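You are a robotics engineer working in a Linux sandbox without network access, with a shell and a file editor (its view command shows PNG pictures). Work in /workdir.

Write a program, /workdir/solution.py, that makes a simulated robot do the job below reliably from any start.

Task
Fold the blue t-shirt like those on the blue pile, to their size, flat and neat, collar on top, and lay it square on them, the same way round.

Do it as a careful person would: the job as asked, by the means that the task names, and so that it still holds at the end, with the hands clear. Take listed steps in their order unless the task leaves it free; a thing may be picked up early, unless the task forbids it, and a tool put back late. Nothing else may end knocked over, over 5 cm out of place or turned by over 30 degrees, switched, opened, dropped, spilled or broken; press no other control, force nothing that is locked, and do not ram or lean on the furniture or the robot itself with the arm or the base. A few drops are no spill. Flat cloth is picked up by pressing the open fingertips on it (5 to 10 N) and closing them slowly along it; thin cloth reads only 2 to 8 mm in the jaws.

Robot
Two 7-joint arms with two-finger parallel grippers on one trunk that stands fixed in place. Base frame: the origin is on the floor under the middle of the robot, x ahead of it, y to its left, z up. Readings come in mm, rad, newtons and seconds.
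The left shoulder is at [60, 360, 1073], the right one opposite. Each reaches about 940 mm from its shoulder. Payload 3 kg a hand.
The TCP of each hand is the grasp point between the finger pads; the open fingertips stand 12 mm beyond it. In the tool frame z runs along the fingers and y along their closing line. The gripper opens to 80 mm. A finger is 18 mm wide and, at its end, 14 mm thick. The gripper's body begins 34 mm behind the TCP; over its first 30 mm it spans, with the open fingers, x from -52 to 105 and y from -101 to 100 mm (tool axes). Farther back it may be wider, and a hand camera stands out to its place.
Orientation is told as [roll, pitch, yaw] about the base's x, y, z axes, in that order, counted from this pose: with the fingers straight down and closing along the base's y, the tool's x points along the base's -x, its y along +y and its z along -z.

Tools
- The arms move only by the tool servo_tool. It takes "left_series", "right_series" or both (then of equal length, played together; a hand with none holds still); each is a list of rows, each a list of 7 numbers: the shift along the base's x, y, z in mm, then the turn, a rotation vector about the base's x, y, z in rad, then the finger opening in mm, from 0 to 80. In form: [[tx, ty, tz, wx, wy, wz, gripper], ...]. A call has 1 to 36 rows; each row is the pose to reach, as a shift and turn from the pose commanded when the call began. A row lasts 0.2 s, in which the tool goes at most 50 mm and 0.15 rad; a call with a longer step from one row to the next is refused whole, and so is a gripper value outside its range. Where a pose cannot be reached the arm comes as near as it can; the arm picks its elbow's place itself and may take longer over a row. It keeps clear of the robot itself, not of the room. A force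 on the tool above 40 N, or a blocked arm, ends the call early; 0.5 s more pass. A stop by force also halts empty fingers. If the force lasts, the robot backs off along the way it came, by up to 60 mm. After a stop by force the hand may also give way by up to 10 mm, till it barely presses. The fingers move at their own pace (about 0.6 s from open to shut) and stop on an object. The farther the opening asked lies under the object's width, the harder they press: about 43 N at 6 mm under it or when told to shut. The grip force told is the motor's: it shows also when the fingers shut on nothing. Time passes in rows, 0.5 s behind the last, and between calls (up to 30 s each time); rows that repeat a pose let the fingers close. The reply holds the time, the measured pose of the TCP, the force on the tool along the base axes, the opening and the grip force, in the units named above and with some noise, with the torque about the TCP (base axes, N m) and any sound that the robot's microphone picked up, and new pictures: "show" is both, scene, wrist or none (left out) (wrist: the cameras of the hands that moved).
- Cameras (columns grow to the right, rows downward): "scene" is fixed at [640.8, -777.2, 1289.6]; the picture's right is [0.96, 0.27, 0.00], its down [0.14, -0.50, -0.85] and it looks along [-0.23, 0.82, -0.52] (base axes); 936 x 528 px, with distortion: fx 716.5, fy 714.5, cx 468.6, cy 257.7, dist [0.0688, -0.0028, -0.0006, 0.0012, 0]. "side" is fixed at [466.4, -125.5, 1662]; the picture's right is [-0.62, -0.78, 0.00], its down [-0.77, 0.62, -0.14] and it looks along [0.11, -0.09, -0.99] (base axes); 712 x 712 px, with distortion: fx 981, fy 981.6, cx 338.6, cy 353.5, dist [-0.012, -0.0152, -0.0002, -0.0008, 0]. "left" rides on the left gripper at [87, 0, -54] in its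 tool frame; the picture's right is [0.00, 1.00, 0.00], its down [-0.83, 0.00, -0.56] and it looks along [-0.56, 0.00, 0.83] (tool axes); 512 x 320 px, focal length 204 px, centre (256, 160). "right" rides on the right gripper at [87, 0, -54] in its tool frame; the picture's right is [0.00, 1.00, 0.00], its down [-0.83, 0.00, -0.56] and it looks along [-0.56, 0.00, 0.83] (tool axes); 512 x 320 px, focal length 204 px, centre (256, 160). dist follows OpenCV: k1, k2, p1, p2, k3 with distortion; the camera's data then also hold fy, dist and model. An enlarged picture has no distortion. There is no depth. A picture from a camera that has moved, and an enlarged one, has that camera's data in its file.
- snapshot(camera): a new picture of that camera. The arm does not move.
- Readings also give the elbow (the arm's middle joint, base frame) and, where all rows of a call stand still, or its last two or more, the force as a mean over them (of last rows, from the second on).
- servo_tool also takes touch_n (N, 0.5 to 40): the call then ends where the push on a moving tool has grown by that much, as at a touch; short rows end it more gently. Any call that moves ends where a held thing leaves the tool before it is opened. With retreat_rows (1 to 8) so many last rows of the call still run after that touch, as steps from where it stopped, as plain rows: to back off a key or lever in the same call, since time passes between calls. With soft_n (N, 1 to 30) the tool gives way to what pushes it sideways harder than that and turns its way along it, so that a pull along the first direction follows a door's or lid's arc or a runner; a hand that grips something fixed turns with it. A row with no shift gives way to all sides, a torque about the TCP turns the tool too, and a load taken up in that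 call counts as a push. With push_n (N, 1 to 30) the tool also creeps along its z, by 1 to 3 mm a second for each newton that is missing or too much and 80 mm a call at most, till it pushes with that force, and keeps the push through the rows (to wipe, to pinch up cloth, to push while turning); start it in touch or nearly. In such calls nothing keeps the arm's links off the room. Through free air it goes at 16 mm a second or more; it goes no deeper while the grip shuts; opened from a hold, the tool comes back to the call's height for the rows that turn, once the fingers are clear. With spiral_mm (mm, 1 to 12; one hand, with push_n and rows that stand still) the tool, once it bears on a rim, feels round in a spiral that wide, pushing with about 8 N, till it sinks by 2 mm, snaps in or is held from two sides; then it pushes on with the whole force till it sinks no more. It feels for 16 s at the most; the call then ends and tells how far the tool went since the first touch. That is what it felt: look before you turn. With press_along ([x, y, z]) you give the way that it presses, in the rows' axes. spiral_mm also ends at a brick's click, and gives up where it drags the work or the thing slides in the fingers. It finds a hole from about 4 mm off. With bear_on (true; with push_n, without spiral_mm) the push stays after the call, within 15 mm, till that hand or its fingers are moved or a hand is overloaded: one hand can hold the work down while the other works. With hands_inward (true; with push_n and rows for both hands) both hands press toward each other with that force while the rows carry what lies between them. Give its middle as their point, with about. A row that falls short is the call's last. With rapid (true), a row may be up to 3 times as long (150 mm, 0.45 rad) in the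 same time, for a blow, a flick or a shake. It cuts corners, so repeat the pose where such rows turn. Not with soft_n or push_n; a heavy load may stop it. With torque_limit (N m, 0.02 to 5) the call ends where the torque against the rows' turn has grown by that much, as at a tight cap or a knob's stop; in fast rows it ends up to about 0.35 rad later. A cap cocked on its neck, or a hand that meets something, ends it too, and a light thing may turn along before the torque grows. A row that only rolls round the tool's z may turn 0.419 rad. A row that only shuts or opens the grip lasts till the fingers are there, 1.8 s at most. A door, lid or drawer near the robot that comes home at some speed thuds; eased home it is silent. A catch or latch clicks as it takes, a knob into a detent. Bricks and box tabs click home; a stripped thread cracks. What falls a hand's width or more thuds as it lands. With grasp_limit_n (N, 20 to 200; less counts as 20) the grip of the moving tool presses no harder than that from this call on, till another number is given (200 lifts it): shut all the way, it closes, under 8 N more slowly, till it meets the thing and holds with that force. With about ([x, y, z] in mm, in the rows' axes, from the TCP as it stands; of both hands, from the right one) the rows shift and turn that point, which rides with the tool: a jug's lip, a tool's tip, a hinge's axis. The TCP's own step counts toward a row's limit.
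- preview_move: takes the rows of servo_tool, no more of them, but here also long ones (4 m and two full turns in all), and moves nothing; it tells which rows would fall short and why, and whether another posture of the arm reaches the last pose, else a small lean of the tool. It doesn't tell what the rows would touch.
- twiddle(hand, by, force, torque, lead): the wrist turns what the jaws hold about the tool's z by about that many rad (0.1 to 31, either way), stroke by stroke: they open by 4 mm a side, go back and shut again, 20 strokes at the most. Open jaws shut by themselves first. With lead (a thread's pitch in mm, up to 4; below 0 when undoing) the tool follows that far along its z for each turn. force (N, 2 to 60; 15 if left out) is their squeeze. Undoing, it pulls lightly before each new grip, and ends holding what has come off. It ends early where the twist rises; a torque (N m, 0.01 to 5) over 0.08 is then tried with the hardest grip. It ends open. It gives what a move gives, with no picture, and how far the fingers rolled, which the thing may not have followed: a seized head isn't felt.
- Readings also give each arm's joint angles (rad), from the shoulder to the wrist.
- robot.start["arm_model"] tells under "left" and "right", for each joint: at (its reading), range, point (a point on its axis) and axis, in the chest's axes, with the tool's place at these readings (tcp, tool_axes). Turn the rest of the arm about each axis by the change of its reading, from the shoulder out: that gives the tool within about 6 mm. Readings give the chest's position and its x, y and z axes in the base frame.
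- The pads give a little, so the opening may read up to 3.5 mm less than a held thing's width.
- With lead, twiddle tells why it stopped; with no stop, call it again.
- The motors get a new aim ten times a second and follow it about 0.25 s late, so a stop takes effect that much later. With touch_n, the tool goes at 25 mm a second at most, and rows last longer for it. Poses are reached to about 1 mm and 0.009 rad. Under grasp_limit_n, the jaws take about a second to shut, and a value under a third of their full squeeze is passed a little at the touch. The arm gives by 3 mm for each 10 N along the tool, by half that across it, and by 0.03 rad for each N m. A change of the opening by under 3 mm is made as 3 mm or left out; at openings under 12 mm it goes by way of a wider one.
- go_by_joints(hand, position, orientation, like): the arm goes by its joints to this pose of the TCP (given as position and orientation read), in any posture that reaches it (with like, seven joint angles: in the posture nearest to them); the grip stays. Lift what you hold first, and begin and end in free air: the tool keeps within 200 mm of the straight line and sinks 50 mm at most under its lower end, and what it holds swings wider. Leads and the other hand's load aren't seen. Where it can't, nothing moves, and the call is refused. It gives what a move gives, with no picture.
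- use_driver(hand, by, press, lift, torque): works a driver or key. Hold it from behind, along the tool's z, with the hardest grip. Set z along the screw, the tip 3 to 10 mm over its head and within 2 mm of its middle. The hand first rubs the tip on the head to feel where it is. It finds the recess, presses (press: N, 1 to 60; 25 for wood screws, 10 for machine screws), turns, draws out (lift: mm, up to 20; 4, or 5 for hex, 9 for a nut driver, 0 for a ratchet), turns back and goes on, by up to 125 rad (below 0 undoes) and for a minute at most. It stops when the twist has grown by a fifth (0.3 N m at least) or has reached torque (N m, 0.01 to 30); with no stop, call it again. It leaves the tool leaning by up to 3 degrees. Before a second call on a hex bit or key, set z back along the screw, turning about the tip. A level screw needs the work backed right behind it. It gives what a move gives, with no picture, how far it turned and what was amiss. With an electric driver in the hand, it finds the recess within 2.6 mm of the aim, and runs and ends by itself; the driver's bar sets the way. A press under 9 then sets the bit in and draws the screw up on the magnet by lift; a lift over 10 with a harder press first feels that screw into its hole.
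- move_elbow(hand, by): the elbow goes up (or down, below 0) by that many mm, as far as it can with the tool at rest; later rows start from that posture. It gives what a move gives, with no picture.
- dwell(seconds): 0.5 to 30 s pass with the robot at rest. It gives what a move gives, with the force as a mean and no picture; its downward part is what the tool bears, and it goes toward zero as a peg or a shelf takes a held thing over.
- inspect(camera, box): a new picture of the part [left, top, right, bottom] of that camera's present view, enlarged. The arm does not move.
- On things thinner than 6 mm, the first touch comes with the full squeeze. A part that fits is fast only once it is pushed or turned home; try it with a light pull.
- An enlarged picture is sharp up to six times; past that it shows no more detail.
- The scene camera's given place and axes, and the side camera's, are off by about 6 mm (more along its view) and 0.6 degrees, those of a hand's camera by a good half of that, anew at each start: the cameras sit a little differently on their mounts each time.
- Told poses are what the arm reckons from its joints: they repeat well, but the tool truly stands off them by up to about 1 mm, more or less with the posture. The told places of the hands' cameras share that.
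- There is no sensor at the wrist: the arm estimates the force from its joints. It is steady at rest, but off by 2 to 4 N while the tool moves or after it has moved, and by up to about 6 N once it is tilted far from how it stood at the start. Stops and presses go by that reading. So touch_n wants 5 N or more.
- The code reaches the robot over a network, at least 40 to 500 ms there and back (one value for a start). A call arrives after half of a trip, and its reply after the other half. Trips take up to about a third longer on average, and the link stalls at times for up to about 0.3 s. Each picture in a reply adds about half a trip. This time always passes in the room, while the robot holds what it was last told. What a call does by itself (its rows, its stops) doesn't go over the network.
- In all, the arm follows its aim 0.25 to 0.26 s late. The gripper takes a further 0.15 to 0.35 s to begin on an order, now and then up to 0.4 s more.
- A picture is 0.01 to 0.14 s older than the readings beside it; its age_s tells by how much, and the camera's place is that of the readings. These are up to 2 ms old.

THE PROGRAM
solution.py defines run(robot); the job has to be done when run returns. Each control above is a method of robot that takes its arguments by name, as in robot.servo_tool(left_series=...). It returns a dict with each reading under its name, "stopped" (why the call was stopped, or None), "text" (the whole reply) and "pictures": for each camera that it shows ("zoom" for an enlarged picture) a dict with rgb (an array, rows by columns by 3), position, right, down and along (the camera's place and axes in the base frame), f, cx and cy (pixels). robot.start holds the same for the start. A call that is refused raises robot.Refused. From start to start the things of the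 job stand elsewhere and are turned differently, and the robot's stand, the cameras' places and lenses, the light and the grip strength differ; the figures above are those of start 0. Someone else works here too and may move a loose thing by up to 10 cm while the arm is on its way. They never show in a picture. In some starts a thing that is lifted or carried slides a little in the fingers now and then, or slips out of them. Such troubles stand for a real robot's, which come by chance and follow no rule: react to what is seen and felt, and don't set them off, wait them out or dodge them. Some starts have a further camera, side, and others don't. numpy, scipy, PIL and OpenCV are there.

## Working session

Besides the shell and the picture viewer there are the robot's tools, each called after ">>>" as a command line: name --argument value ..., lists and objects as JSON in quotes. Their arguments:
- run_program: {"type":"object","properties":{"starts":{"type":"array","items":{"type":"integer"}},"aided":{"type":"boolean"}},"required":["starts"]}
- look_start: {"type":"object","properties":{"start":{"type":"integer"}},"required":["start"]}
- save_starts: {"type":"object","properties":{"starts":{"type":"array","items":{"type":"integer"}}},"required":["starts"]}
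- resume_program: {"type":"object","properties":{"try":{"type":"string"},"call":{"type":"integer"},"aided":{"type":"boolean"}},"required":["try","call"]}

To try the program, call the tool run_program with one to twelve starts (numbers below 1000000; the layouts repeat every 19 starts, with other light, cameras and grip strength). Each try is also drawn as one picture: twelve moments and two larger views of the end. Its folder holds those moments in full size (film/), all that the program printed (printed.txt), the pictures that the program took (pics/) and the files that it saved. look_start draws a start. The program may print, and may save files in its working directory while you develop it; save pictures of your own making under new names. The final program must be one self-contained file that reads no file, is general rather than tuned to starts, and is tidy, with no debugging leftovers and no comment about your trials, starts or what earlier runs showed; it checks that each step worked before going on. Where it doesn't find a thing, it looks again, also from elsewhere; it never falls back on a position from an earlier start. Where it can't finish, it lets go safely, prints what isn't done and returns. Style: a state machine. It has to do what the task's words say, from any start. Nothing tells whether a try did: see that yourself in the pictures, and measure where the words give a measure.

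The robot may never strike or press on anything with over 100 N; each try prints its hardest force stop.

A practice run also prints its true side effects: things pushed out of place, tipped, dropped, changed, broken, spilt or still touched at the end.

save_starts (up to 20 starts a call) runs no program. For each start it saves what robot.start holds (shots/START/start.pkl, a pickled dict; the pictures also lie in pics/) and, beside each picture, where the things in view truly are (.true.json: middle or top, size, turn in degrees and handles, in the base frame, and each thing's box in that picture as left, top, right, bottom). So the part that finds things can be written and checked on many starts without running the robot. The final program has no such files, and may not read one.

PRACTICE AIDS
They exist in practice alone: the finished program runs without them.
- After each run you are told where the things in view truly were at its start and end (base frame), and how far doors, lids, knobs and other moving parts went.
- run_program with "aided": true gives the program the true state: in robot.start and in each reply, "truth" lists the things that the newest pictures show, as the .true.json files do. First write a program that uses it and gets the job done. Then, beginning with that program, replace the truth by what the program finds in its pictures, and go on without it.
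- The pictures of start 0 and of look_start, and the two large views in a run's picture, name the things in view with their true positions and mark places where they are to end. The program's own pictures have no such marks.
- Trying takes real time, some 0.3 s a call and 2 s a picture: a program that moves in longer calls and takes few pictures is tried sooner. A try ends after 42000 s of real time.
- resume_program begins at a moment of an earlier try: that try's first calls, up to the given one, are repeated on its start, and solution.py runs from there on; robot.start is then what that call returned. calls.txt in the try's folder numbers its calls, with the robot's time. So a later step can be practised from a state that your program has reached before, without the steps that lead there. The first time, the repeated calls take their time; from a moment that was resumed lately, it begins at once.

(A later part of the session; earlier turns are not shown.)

View /workdir/v/b.jpg

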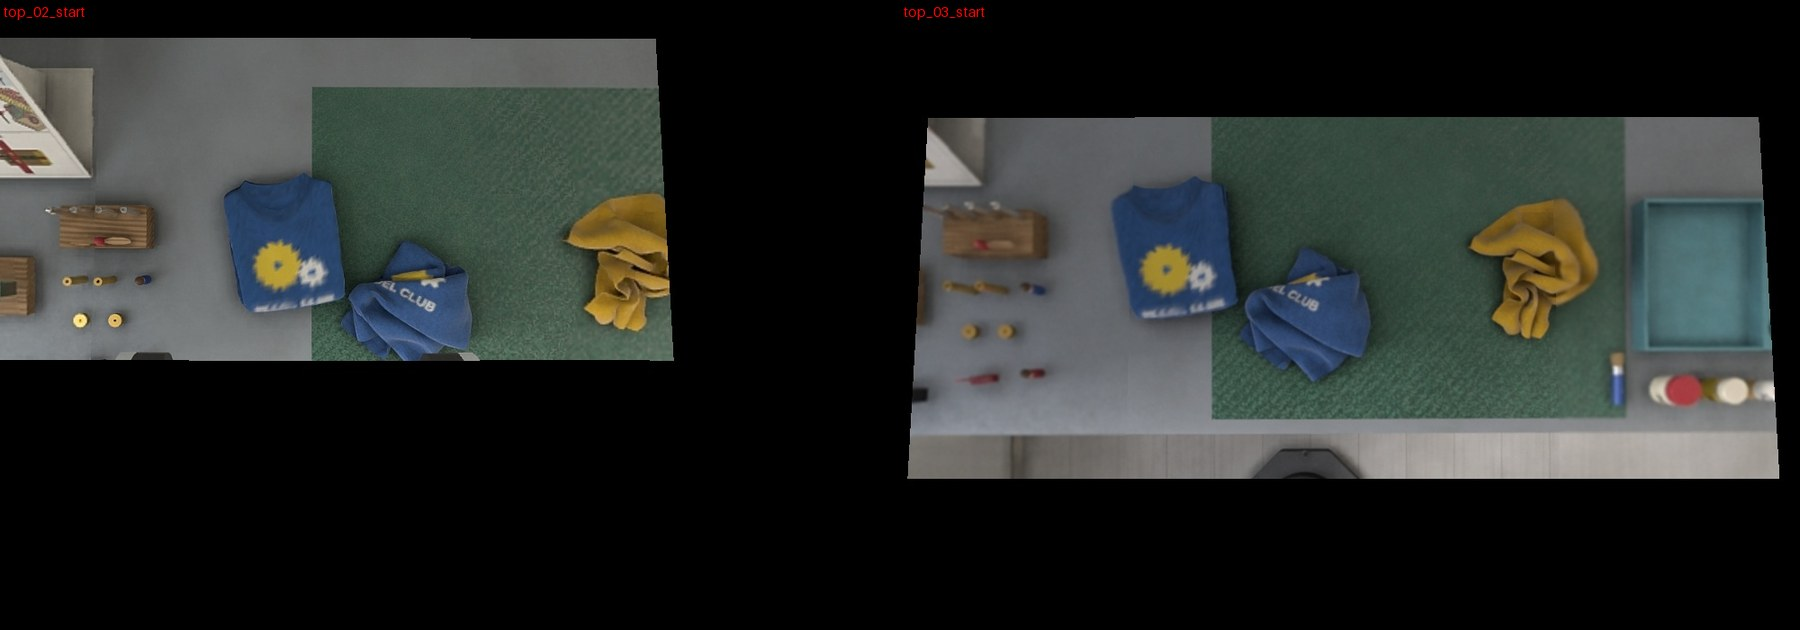

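View /workdir/v/a.jpg

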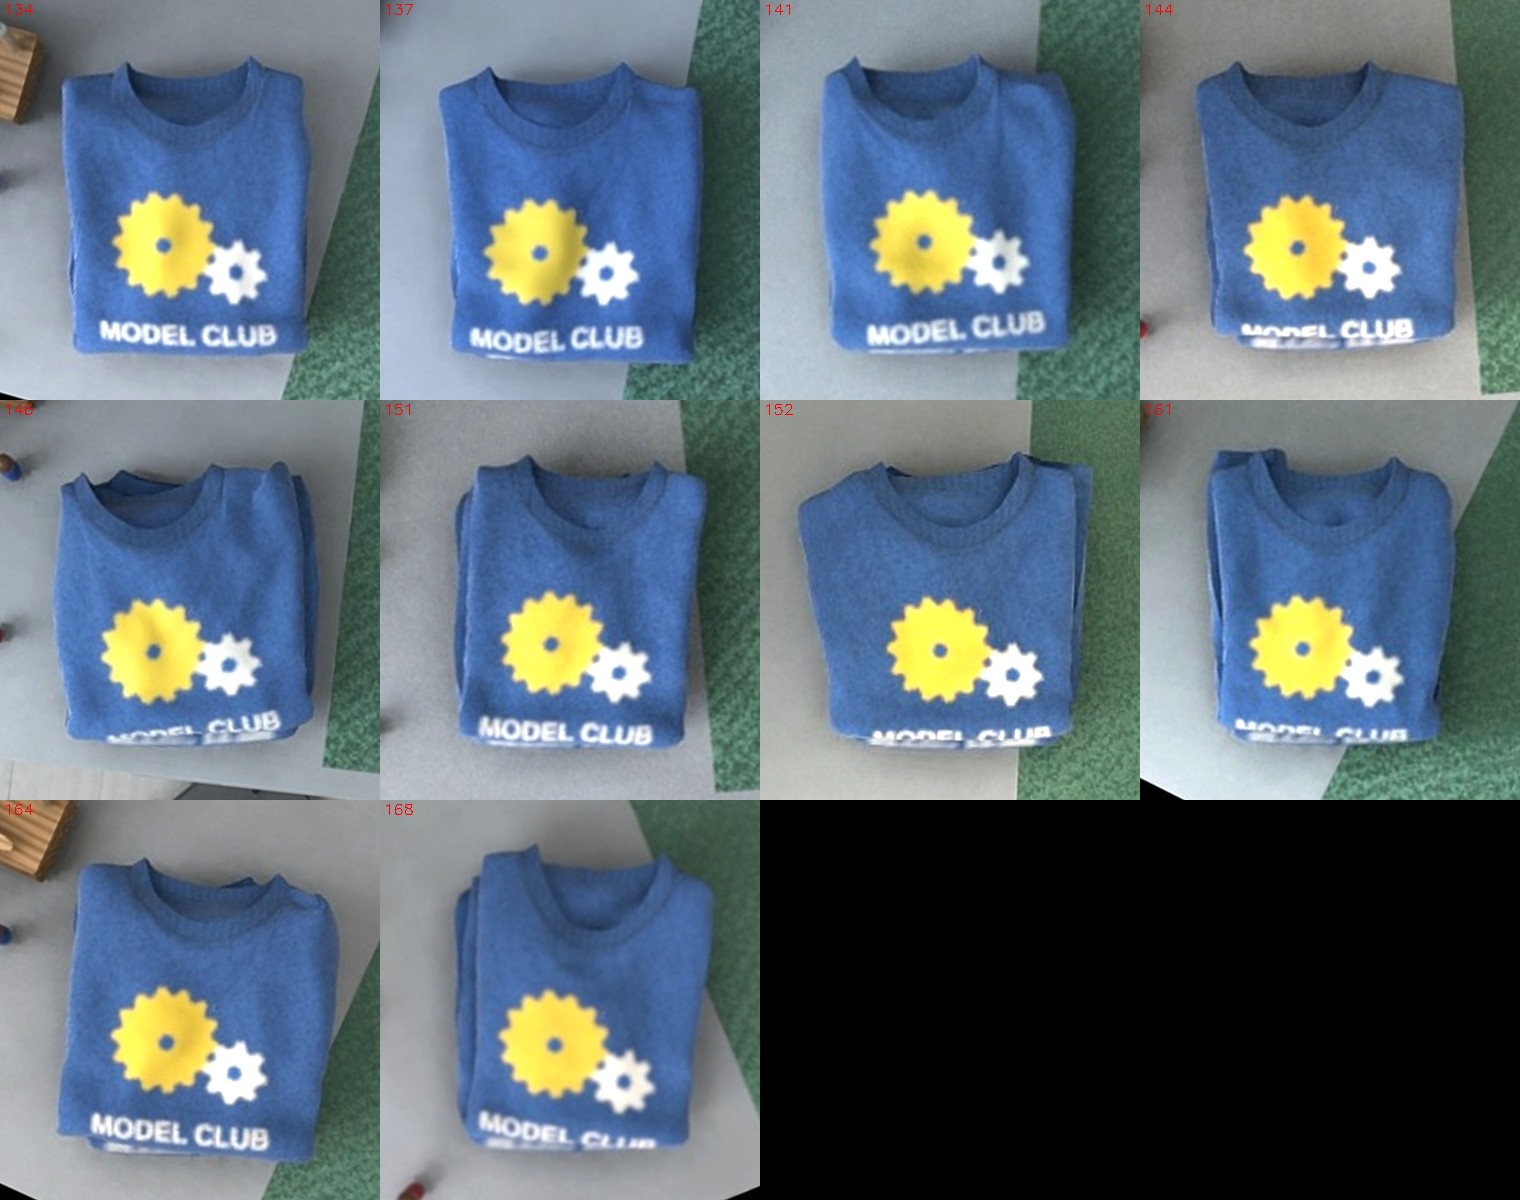

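```bash
cd /workdir; ls; wc -l dev/*.py; cat mk.sh
```

```text
__pycache__
cl.py
cp.py
cp2.py
ct.py
dev
dev_014
dev_020
dev_021
dev_025
dev_027
dev_028
dev_030
dev_034
ds.pkl
ds.py
ed.py
endv.py
ev.py
evh.py
evm.py
fake.py
fh.py
fk.py
fold.py
hd.py
jobs.py
lay19.py
mk.sh
mont.py
offl.py
one.py
ov.py
pics
pk.py
reach.py
rl.py
runs
shots
side.py
solution.py
sp.py
spv.py
start0
summ.sh
synth.py
tmatch.py
tops.py
tv.py
v
zoomtop.py
    48 dev/a_geom.py
   290 dev/b_arms.py
   153 dev/base.py
   116 dev/c_eyes.py
   195 dev/d_shirt.py
    16 dev/e1.py
    12 dev/e2.py
    22 dev/e3.py
    27 dev/e4.py
    49 dev/e5.py
    15 dev/e6.py
    13 dev/e7.py
    25 dev/e8.py
   527 dev/e_job.py
   226 dev/f_fold.py
    24 dev/x_dev.py
    57 dev/x_exp.py
    88 dev/y_hooks.py
     1 dev/z_exp.py
    17 dev/z_kin.py
    18 dev/z_sq.py
  1939 total
#!/bin/sh
# mk.sh parts... : concatenate dev parts into solution.py
cd /workdir; cat dev/a_geom.py dev/b_arms.py dev/c_eyes.py > solution.py
for f in "$@"; do cat dev/$f.py >> solution.py; done
python3 -m py_compile solution.py
```

```bash
cd /workdir; cat dev/e_job.py
```

```text
# ---------------------------------------------------------------- the job

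TOUCH = 13.0  # height of the TCP when the fingertips touch
SHIRT_LENGTH = 427.0
HEM_SPAN = 284.0
NEAREST = 250.0  # cloth hangs no nearer to the robot than this
WORK_DEPTH = 675.0  # of the free room behind the table's edge
CLOSE_LEAN = 0.22
CREEP = 1.5  # per row, where the fingertips may meet the table
GATHER = 50.0  # the opening with which the folded packet is pinched
LAYING_PATH = ((1.1, 1.08), (0.82, 0.93), (0.5, 0.69), (0.23, 0.42), (0.05, 0.23))  # along, up; in packet lengths
RISES = ((0.6, 0.9, 1, 1, 1), (0.25, 0.35, 0.55, 0.85, 1), (0.2, 0.2, 0.25, 0.4, 1))  # ways up, steepest first
MOST_LIFTS = 100


def report(*words):
    print(*words)


def hand_line(left, right):
    """The direction from the right hand's place to the left one's."""
    return np.pi / 2 + wrap(angle(left - right) - np.pi / 2)


def area_points(outline):
    """Points spread over the edge and the inside of an outline."""
    outline = np.asarray(outline, "f4")
    low, high = outline.min(0), outline.max(0)
    grid = np.mgrid[low[0]:high[0]:35, low[1]:high[1]:35].reshape(2, -1).T
    inner = [p for p in grid if cv2.pointPolygonTest(outline, tuple(p), True) > 15]
    return np.vstack([resample(outline, 25)[0], *inner])


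def trapezium(near, near_half, far, far_half):
    return area_points([[near, -near_half], [far, -far_half], [far, far_half], [near, near_half]])


class Job:
    """The state machine: each state does one step, checks it and returns the next state."""

    def __init__(self, robot):
        self.robot, self.arms = robot, Arms(robot)
        self.holding, self.twist = set(), {}
        self.lifts = self.misses = self.ropes = self.spreads = self.hem_lays = self.folds = 0
        self.table = self.pile = self.pile_top = None
        self.shirt = self.grip = self.axis = self.spot = self.packet = None
        self.clutter = self.room = None
        self.pile_moved = self.laid = False

    # ------------------------------------------------------------ looking

    def go(self, goals):
        """Take hands to their poses; one that is idle and empty goes aside."""
        aside = {h: parked(h) for h in HANDS if h not in self.holding}
        level = self.table + 160 if self.table else max(self.arms.pose[h][2] for h in HANDS)
        if self.arms.travel({**aside, **goals}, level):
            return True
        self.arms.travel(aside, level)
        return self.arms.travel({**aside, **goals}, level)

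    def snapshot(self, hand):
        picture = self.robot.snapshot(camera=hand)["pictures"][hand]
        return {**picture, "rgb": picture["rgb"][:FINGERS_ROW]}

    def photograph(self, hand, eye, zooms=ZOOMS):
        """Pictures with the hand's camera looking straight down from eye."""
        pose = np.array([0, 0, 0, -SIDE[hand] * np.pi, 0.55, 0, 80])
        pose[:3] = eye - tool_axes(pose) @ CAMERA
        other = balls(OTHER[hand], self.arms.pose[OTHER[hand]])
        while self.holding and gap(balls(hand, pose), other) < 50 and abs(pose[1] - eye[1]) < 250:
            pose[1] += 25 * SIDE[hand]
        self.go({hand: pose})
        return [self.snapshot(hand)] + [self.robot.inspect(camera=hand, box=box)["pictures"]["zoom"] for box in zooms]

    def look(self, hand="right", above=3.0, over=None):
        """See the work place anew with a free hand's camera, and find the shirt in it."""
        x, y = (max(self.edge + 120, 430), self.middle[1] + 50 * len(self.holding)) if over is None else over
        for eye in ([x, y], [x - 90, y - 100], [x + 100, y + 200]):
            view = View(self.photograph(hand, at(eye, self.table + (540 if self.holding else 580))), self.table + above)
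            top = view.shown_at(self.pile.outline(), self.pile_top)
            pile = filled(cv2.convexHull(np.vstack([self.pile.outline(), top]).astype("f4"))[:, 0])
            in_place = grown(view.blue | view.yellow | ~view.seen, 25)[filled(top)].mean() > 0.96
            self.pile_moved = not (self.holding or in_place)
            cloth = blobs(view.blue & ~grown(pile, 10) & self.worktop, 4000)
            if cloth:
                self.shirt = Patch(view, cloth[0])
                if not self.holding:
                    self.map_clutter(view, self.shirt.mask)
                return self.shirt
        self.shirt = None
        return None

    def map_clutter(self, view, shirt):
        """Note what else stands on the table, and how much room is left round it."""
        things = view.seen & ~view.green & ~view.grey & ~grown(shirt, 8) & (GRID[..., 0] > self.edge + 15)
        self.clutter = self.clutter & ~(view.seen & ~grown(shirt, 8))
        for thing in blobs(things, 150):
            self.clutter |= thing
        taken = self.clutter | filled(self.pile.outline()) | (~self.worktop & (GRID[..., 0] > self.edge))
        self.room = CELL * (ndi.distance_transform_edt(~taken) - ndi.distance_transform_edt(taken))

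    def heights(self, points):
        """How high things may stand at these places."""
        own = self.pile.own(points[:, :2]) - [self.pile.length / 2, 0]
        on_pile = np.all(np.abs(own) < [self.pile.length / 2 + 15, self.pile.width / 2 + 15], axis=1)
        return np.where(on_pile, self.pile_top + 5, self.table + 55 * self.clutter[cell(points)])

    def find_spot(self, footprint, reaches, directions, inside, least=0.0):
        """The frame in which a footprint keeps clearest of other things and within the arms' reach.

        reaches holds (hand, point, farthest); the points inside have to be well on the table,
        and at least that far ahead of the robot.
        """
        origins = GRID[::7, ::7].reshape(-1, 2)
        origins = origins[(np.abs(origins[:, 0] - self.edge - 130) < 150)
                          & (np.abs(origins[:, 1] - self.middle[1]) < 400)]
        best = (np.inf, None)
        for direction in directions:
            places = origins[:, None] + footprint @ turn(direction).T
            cost = np.sum(np.clip(20 - self.room[cell(places)], 0, None) ** 2, 1) / 60
            cost += np.sum(np.clip(self.edge + 20 - places[..., 0], 0, None), 1) / 15
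            cost += 40 * abs(direction - np.mean(directions))
            nearest = origins[:, 0] + np.min(np.asarray(inside) @ turn(direction)[0])
            cost += 30 * np.clip(max(self.edge + 35, least) - nearest, 0, None) + 0.7 * (origins[:, 0] - self.edge)
            for hand, point, farthest in reaches:
                away = np.linalg.norm(origins + turn(direction) @ point - shoulder(hand)[:2], axis=1)
                cost += 2 * np.clip(away - farthest, 0, None) + 0.5 * np.clip(330 - away, 0, None)
                cost += 0.1 * np.clip(away - farthest + 80, 0, None)
            if cost.min() < best[0]:
                best = (cost.min(), Frame(origins[np.argmin(cost)], direction))
        return best[1]

    # ------------------------------------------------------------ handling

    def plan(self, grips, slack=np.pi / 2, base=None):
        """(cost, poses) for pinching at {hand: (place, yaw)}, or None."""
        z = (base or self.table) + TOUCH + 2
        return plan_pinch({h: (at(xy, z), yaw) for h, (xy, yaw) in grips.items()}, slack, self.heights,
                          {h: self.arms.pose[h] for h in self.holding})

    def plan_pair(self, first, second):
        """Poses for a pinch with both hands, if possible the left one at the first place; or None."""
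        for left, right in ((first, second), (second, first)):
            line = hand_line(left, right)
            if -0.5 < line < np.pi + 0.2 and min(left[0], right[0]) > self.edge + 12:
                plan = self.plan({"left": (left, line - np.pi), "right": (right, line)})
                if plan and arms_gap({h: pose + 110 * np.eye(7)[2] for h, pose in plan[1].items()}) > 5:
                    return plan[1]
        return None

    def pinch(self, poses, opening=36.0):
        """Press the open fingertips on the cloth and close them; True if every hand has cloth."""
        arms = self.arms
        self.lifts += 1
        self.misses += 1
        high = {h: np.r_[pose[:2], pose[2] + 110, pose[3:6], opening] for h, pose in poses.items()}
        if not (self.go(high) and arms.move({h: {"z": poses[h][2] + 65} for h in poses})):
            return False
        for hand, pose in poses.items():
            for _ in range(2):
                arms.move({hand: {"z": pose[2] + 7}, "step": 10}, {hand: {"z": pose[2] - 4}, "step": CREEP}, touch_n=5)
                if arms.pose[hand][2] < pose[2] + 30:
                    break
        still = {h: {} for h in poses}
        shut = {h: {"grip": 0} for h in poses}
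        touched = {h: arms.pose[h][2] for h in poses}
        if not arms.move({**still, "rows": 4}, {**shut, "rows": 5}, {**still, "rows": 2}, push_n=7):
            arms.move({h: {"z": min(arms.pose[h][2], touched[h] - 2)} for h in poses}, {**still, "rows": 4})
        self.holding |= set(poses)
        line = hand_line(arms.place("left"), arms.place("right"))
        self.twist.update({h: arms.pose[h][3] - line for h in poses})
        if self.has_cloth(poses):
            self.misses = 0
        return not self.misses

    def has_cloth(self, hands):
        return all(self.arms.width(h) > 0.6 for h in hands)

    def carry(self, *legs, **options):
        """Move with cloth in the fingers; True if it is still there."""
        return self.arms.move(*legs, **options) and self.has_cloth(self.holding)

    def let_go(self, hands, opening=30.0):
        hands = list(hands)
        self.holding -= set(hands)
        if hands:
            self.arms.move({**{h: {"grip": opening} for h in hands}, "rows": 1},
                           {**{h: {} for h in hands}, "rows": 3},
                           {**{h: {"z": self.arms.pose[h][2] + 60} for h in hands}, "step": 25})

    def pair_leg(self, middle, line, span, z, **options):
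        """A leg that has the hands span apart on a line; close together, their wrists lean apart."""
        return {**{h: {"p": at(middle + SIDE[h] * span / 2 * heading(line), z), "yaw": line + self.twist[h],
                       "lean": -SIDE[h] * heading(line) * CLOSE_LEAN * (span < 200)} for h in HANDS}, **options}

    def close_pair(self, frame, span):
        """Poses for pinching close together, on either side of a frame's origin."""
        line = frame.direction + np.pi / 2
        return {h: within_reach(h, np.array([*frame.place([0, SIDE[h] * span / 2]), self.table + TOUCH + 2,
                                             line - np.pi * (h == "left"),
                                             *(-SIDE[h] * CLOSE_LEAN * heading(line)), 40.0])) for h in HANDS}

    def above_things(self, legs, cover=0.0):
        """The legs, raised where the hands would come down on the table, the pile or the clutter.

        The grippers' bodies also keep above a cover of that thickness.
        """
        lowest = np.vstack([FINGERTIPS * [2, 1, 1], UNDERSIDE + [0, 0, cover]])
        for k, leg in enumerate(legs):
            for hand, rows in self.arms.rows(legs[:k + 1]).items():
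                for pose in rows[-2:] if hand in leg and "p" in leg[hand] else ():
                    deep = sunk(pose - 8 * np.eye(7)[2], lowest, self.heights)
                    leg[hand]["p"] = at(leg[hand]["p"], max(leg[hand]["p"][2], pose[2] + deep if deep else 0))
        return legs

    @staticmethod
    def farthest(leg):
        return max(dist(leg[h]["p"][:2], shoulder(h)[:2]) for h in HANDS)

    def span(self):
        return dist(self.arms.place("left")[:2], self.arms.place("right")[:2])

    def hang(self, over, aim, height, span):
        """Lift the cloth with both hands till it hangs over a place, the hands on the line aim.

        Cloth that need not turn is peeled off the table, so that it is not dragged along the pile.
        """
        arms = self.arms
        left, right = arms.place("left")[:2], arms.place("right")[:2]
        middle, apart, line = (left + right) / 2, dist(left, right), hand_line(left, right)
        ways, low = [], min(arms.pose[h][2] for h in HANDS)
        for twist in (self.twist, {"left": -np.pi, "right": 0.0}):
            for rise in RISES if abs(aim - line) > 0.5 else RISES[1:]:
                self.twist = twist
                legs = [{h: {"z": max(arms.pose[h][2], self.table + 100)} for h in HANDS}]
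                for t, part in zip(np.linspace(0, 1, 5), rise):
                    legs.append(self.pair_leg(middle + (over - middle) * t, line + (aim - line) * t,
                                              apart + (span - apart) * t, max(self.table + height * part, low)))
                    for h in HANDS:
                        legs[-1][h]["lean"] = arms.pose[h][4:6] * min(1.0, 2 - 2 * part)
                ways.append((min(arms.clearance(legs), 20), legs, twist))
        clear, legs, self.twist = max(ways, key=lambda way: way[0])
        return clear > -10 and self.carry(*legs)

    def lay(self, spot, aim, depth, span, far):
        """Touch the hanging cloth down that far along a spot, and draw it out to the spot's origin.

        An end that comes to the table's edge is then set back from it.
        """
        def leg(along, height, back=0.0, **options):
            leg = self.pair_leg(spot.place([along, 0]), aim, span, self.table + height, **options)
            for hand in HANDS:
                leg[hand]["p"] += max(0.0, self.edge + 50 - leg[hand]["p"][0]) * back * np.array([1, 0, 1 - back])
            return leg

        while far > 220 and self.farthest(leg(far, 0)) > 905:
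            far -= 10
        return self.carry(*self.above_things([
            leg(far, depth + 50), leg(far, depth + 50, rows=3), leg(far - 10, depth, step=30),
            leg(far - 55, min(depth - 35, far - 20), step=30), leg(90, 105, step=35), leg(30, 50, step=35),
            leg(0, 30, step=20), leg(0, 30, 0.5, step=20), leg(0, 25, 1.0, step=20)]))

    def spread_spot(self, span, depth):
        ends = [[0, span / 2], [0, -span / 2]]
        reaches = [("left", ends[0], 820), ("right", ends[1], 820), ("left", [depth, span / 2], 900),
                   ("right", [depth, -span / 2], 900), ("left", [330, 145], 840), ("right", [330, -145], 840)]
        shape = [[-15, span / 2], [-15, -span / 2], [100, -175], [depth, -175], [depth, 175], [100, 175]]
        return self.find_spot(area_points(shape), reaches, np.linspace(-0.2, 0.3, 6), np.add(ends, [60, 0]), NEAREST + 80)

    # ------------------------------------------------------------ states

    def survey(self):
        """Find the mat, the table's height and its edge."""
        z = min(self.arms.pose[h][2] for h in HANDS)
        for x, y in ((430, -20), (370, 100), (480, -150), (650, 0)):
            pictures = [self.photograph("right", np.array([x, y - shift, 1340.0]), ())[0] for shift in (0, 220)]
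            rows, columns = cell([[x + 380, y + 150], [x + 50, y - 370]])
            rough = level_of(pictures, GRID[rows[0]:rows[1], columns[0]:columns[1]], np.arange(z - 550, z - 50, 5.0))
            mat = View(pictures, rough).mat()
            if mat is None:
                continue
            bare = np.minimum(ndi.distance_transform_edt(mat) * CELL, 90)
            away = np.linalg.norm(GRID - shoulder("right")[:2], axis=2)
            spot = GRID[np.unravel_index(np.argmax(bare - np.abs(away - 600) / 8), bare.shape)]
            self.table = self.feel("right", spot, rough + 45, rough - 90)
            mat = self.table and View(pictures, self.table).mat()
            if mat is not None:
                low, high = np.percentile(GRID[mat], [0.2, 99.8], axis=0)
                self.edge, self.middle = low[0] - 22, (low + high) / 2 + [0, 130]
                self.worktop = np.all((GRID > low - [150, 0]) & (GRID < high + [80, 330]), axis=2)
                self.clutter = np.zeros_like(self.worktop)
                self.arms.bound = self.edge + WORK_DEPTH
                return self.find_pile
        report("Not done: the table's mat was not found.")
        return None

    def feel(self, hand, place, highest, lowest):
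        """The height of the surface at a place, by touch; None if nothing is met."""
        pose = within_reach(hand, np.array([*place, highest + TOUCH, -SIDE[hand] * 1.7, 0, 0, 20]))
        self.go({hand: pose + [0, 0, 100, 0, 0, 0, 0]})
        self.arms.move({hand: aim_at(pose)})
        self.arms.move({hand: {"z": lowest + TOUCH}, "step": CREEP}, touch_n=6)
        return self.arms.place(hand)[2] - TOUCH if self.arms.now["stopped"] else None

    def pile_pictures(self, near):
        return self.photograph("left", at([max(near[0] - 20, 400), near[1]], self.table + 540))

    def measure_pile(self, pictures, top):
        """The pile's rectangle, from its fold toward its collar; None if nothing like it shows."""
        view = View(pictures, top - 8)
        parts = [part for cloth in blobs(view.blue, 20000) for part in lobes(view.with_print(cloth), 70)]
        patches = [Patch(view, cloth) for part in parts for cloth in blobs(part & view.blue, 15000)]
        found = [as_pile(patch, self.pile) for patch in patches if patch.motif]
        return max(filter(None, found), key=lambda pile: pile.fill, default=None)

    def find_pile(self):
        """Tell the pile from the crumpled shirt by its straight sides, and feel its height."""
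        for shift in (300, 100, 500, -100):
            eye = [self.edge + 200, min(self.middle[1] + shift, 350)]
            pile = self.measure_pile(self.pile_pictures(eye), self.table + 40)
            if not pile:
                continue
            pictures = self.pile_pictures(pile.middle())
            top = self.feel("left", pile.middle(), self.table + 85, self.table + 8)
            pile = top and self.measure_pile(pictures, top)
            if pile:
                self.pile, self.pile_top = pile, top
                return self.assess
        report("Not done: the pile of folded shirts was not found.")
        return None

    def assess(self):
        """With empty hands, see how the shirt lies and choose the next step."""
        laid_hem = sum(self.arms.place(h)[:2] for h in HANDS) / 2 if self.hem_lays and self.holding else None
        self.let_go(self.holding)
        if self.lifts > MOST_LIFTS:
            report("Not done: the shirt could not be spread, folded and laid on the pile.")
            return None
        if not self.look():
            return self.clear_pile
        if self.pile_moved:
            self.lifts += 1
            return self.find_pile
        hem = find_hem(self.shirt, laid_hem)
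        state = hem is not None and self.choose_by_hem(hem)
        if not state and self.shirt.area > 60000 and self.spreads < 6:
            state = self.choose_pair()
        return state or self.hang_by_corner

    def choose_by_hem(self, hem):
        """The next step for a shirt whose hem shows, or None."""
        direction = angle(hem[0] - hem[1]) - np.pi / 2
        frame = Frame(hem.mean(0) - SHIRT_LENGTH * heading(direction), direction)
        if not self.shirt.motif and abs(wrap(direction)) < 0.7:
            if self.lies_flat(frame):
                self.folds = 0
                return self.fold_sides
            if self.hem_lays:
                return self.choose_sleeves(frame)
        if self.hem_lays > 2:
            return None
        depth = 12 + 7 * (self.misses % 3)
        places = [self.shirt.inside_edge(tip - 16 * side * heading(direction + np.pi / 2) + 8 * heading(direction), 0)
                  - depth * heading(direction) for side, tip in zip((1, -1), hem)]
        self.grip = self.plan_pair(*places)
        return self.grip and self.hang_by_hem

    def choose_sleeves(self, frame):
        """Hanging by its sleeves brings the shirt's front and back into line."""
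        self.grip = self.plan_pair(*(self.shirt.inside_edge(frame.place(tip), 18 + 7 * (self.misses % 3))
                                     for tip in self.shirt.side_tips(frame, 125)))
        return self.spread if self.grip and self.spreads < 7 else None

    def lies_flat(self, frame):
        """Find the shirt's axis, from its collar; True if the outline is that of an open shirt."""
        fit, neck = find_neck(self.shirt, frame)
        axis = Frame(neck, angle(frame.place([SHIRT_LENGTH, 0]) - neck))
        own = axis.own(self.shirt.edge)
        bands = [own[np.abs(own[:, 0] - along) < 20, 1] for along in (120, 250, 340)]
        if fit < 0.79 - 0.012 * self.spreads or own[:, 0].max() < 380 or min(map(len, bands)) < 10:
            return False
        self.axis = Frame(neck, axis.direction + (bands[2].max() + bands[2].min()) / 2 / 340)
        return all(np.ptp(band) > 298 and min(band.max(), -band.min()) > 135 for band in bands)

    def corner_places(self):
        """(worth, tip, place to pinch) for the corners of the shirt that lie well on the table."""
        found = []
        for sharpness, tip in self.shirt.corners():
            place = tip + (26 + 14 * (self.misses % 3)) * self.shirt.inward(tip)
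            if place[0] > self.edge + 15:
                found.append((sharpness - max(0.0, 40 - self.room[cell(place)]) / 15, tip, place))
        return found

    def choose_pair(self):
        """Choose a corner that hung lowest, a sleeve if possible, and the one farthest from it."""
        corners = self.corner_places()
        lowest = [(worth + tip[0] / 120 - 1.5 * self.shirt.is_plain(tip), tip, place)
                  for worth, tip, place in corners if tip[0] > self.shirt.centre[0] + 40]
        pairs = [(a[0] + b[0] + dist(a[1], b[1]) / 110, a[2], b[2])
                 for a in lowest for b in corners if dist(a[1], b[1]) > 260 and b[1][0] < a[1][0]]
        for _, a, b in sorted(pairs, key=lambda pair: -pair[0])[:5]:
            self.grip = self.plan_pair(a, b)
            if self.grip:
                return self.spread
        return None

    def best_corner(self, hand, merit):
        """Poses for pinching the corner of most merit that the hand can get at."""
        best = (-np.inf, None)
        for worth, tip, place in self.corner_places():
            if all(dist(tip, self.arms.place(h)[:2]) > 140 for h in self.holding):
                plan = self.plan({hand: (place, yaw_to_face(hand, place - tip))})
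                if plan:
                    best = max(best, (worth + merit(tip) - 0.03 * plan[0], plan[1]), key=lambda item: item[0])
        return best[1]

    def hang_by_corner(self):
        """Begin anew from a corner in the right hand; a far one was not held last."""
        self.ropes = 2 if self.lifts > 3 and self.shirt.area < 50000 else 1
        self.spreads = self.hem_lays = 0
        self.grip = self.best_corner("right", lambda tip: tip[0] / 150 * (self.lifts > 0))
        return self.draw_out

    def draw_out(self):
        """Hang the shirt from the right hand and draw it out on the table like a rope."""
        if not (self.grip and self.pinch(self.grip, 44)):
            self.lifts += not self.grip
            return self.assess
        self.ropes -= 1
        reaches = [("right", [410, 0], 850), ("left", [410, 0], 790), ("right", [0, 0], 780)]
        spot = self.find_spot(trapezium(-30, 50, 440, 100), reaches, np.linspace(0.5, 1.3, 9), [[-20, 50]])

        def leg(along, height, **options):
            return {"right": {"p": at(spot.place([along, 0]), self.table + height), "yaw": spot.direction,
                              "lean": (0, 0)}, **options}

        if not self.carry({"right": {"z": self.table + 400}}, leg(410, 570), leg(410, 570, rows=2), leg(380, 490),
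                          leg(0, 130, step=35)):
            return self.recover
        self.twist["right"] = 0.0
        return self.take_tail

    def take_tail(self):
        """Take the drawn-out shirt by its other end, which is a true corner."""
        if not self.look("left"):
            return self.recover
        held = self.arms.place("right")[:2]
        drawn_out = np.linalg.norm(self.shirt.edge - held, axis=1).max() > 290
        if self.ropes <= (0 if drawn_out else -2):
            self.grip = self.best_corner("left", lambda tip: dist(tip, held) / 150)
            return self.spread
        self.carry({"right": {"z": self.table + 60}})
        self.let_go(["right"], 60)
        self.grip = self.best_corner("right", lambda tip: dist(tip, held) / 150)
        return self.draw_out

    def spread(self):
        """Stretch the shirt between two of its corners and lay it out toward the robot."""
        if not self.grip:
            return self.recover
        if not self.pinch(self.grip, 44):
            self.let_go(self.grip, 44)
            return self.take_tail if self.holding and self.misses < 3 else self.recover
        self.spreads, self.hem_lays = self.spreads + 1, 0
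        spot = self.spread_spot(450, 330)
        over, aim = spot.place([230, 0]), spot.direction + np.pi / 2
        if not self.hang(over, aim, 500, np.clip(self.span(), 240, 440)):
            return self.recover
        self.arms.move(self.pair_leg(over, aim, 470, self.table + 500, step=20), touch_n=6)
        span = self.span() - 20
        depth = 330 if span > 400 else 430
        spot = self.spread_spot(span, depth)
        laid = self.has_cloth(HANDS) and self.lay(spot, spot.direction + np.pi / 2, depth, span, depth + 30)
        return self.assess if laid else self.recover

    def recover(self):
        """After a slip or a stop, put the shirt down on the free part of the mat."""
        kept = [h for h in ("right", "left") if h in self.holding and self.has_cloth([h])][:1]
        self.let_go(self.holding - set(kept), 60)
        self.lifts += 1
        for hand in kept:
            self.go({})
            spot = self.find_spot(trapezium(0, 130, 300, 130), [(hand, [230, 0], 800)], [0.0], [[0, 0]])
            self.arms.move({hand: {"z": self.table + 560}}, {hand: {"p": at(spot.place([230, 0]), self.table + 560)}},
                           {hand: {"p": at(spot.place([70, 0]), self.table + 110)}})
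        return self.assess

    def hem_leg(self, along, height, **options):
        return self.pair_leg(self.spot.place([along, 0]), self.spot.direction + np.pi / 2, HEM_SPAN,
                             self.table + height, **options)

    def hang_by_hem(self):
        """Hang the shirt by its hem, lay its chest down, and see which face is up."""
        if not self.pinch(self.grip, 34):
            return self.assess
        self.hem_lays += 1
        reaches = [(h, [SHIRT_LENGTH - 17, HEM_SPAN / 2 * SIDE[h]], 885) for h in HANDS]
        fingers = [[along, across] for along in range(300, 420, 20) for across in (183, -183)]
        spot = self.spot = self.find_spot(np.vstack([area_points(OUTLINE), fingers]), reaches,
                                          np.linspace(-0.4, 0.4, 9), [[50, 70], [50, -70]], NEAREST + 160)
        leg, first = self.hem_leg, max(-45.0, NEAREST - spot.origin[0])
        if not (self.hang(spot.place([130, 0]), spot.direction + np.pi / 2, 500, HEM_SPAN)
                and self.carry(leg(first, 500), leg(first, 500, rows=3), leg(first + 10, 420, step=30),
                               leg(35, 385, step=30), leg(245, 185, step=30))):
            return self.recover
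        chest = round_about(spot.place([125, 0]), 90)
        for hand in HANDS:
            if blobs(View([self.snapshot(hand)], self.table + 8).yellow & chest, 500):
                return self.lay_sideways
        return self.lay_away

    def lay_away(self):
        """Draw the shirt out away from the robot."""
        end = SHIRT_LENGTH - 10
        legs = [self.hem_leg(end - 55, 66, step=30), self.hem_leg(end, 22, step=20)]
        return self.assess if self.carry(*self.above_things(legs)) else self.recover

    def lay_sideways(self):
        """Lay the hem's corners one behind the other, so that the hands can change places."""
        ends = [[0, HEM_SPAN / 2], [0, -HEM_SPAN / 2]]
        reaches = [(h, end, 860) for h in HANDS for end in ends]
        spot = self.find_spot(trapezium(-60, 170, 300, 160), reaches, [0.1 - np.pi / 2], ends)
        aim = spot.direction + np.pi / 2
        self.twist = {"left": -np.pi, "right": 0.7}
        laid = (self.carry(self.hem_leg(190, 470)) and self.hang(spot.place([150, 0]), aim, 470, HEM_SPAN)
                and self.lay(spot, aim, 410, HEM_SPAN, 270))
        return self.assess if laid else self.recover
```

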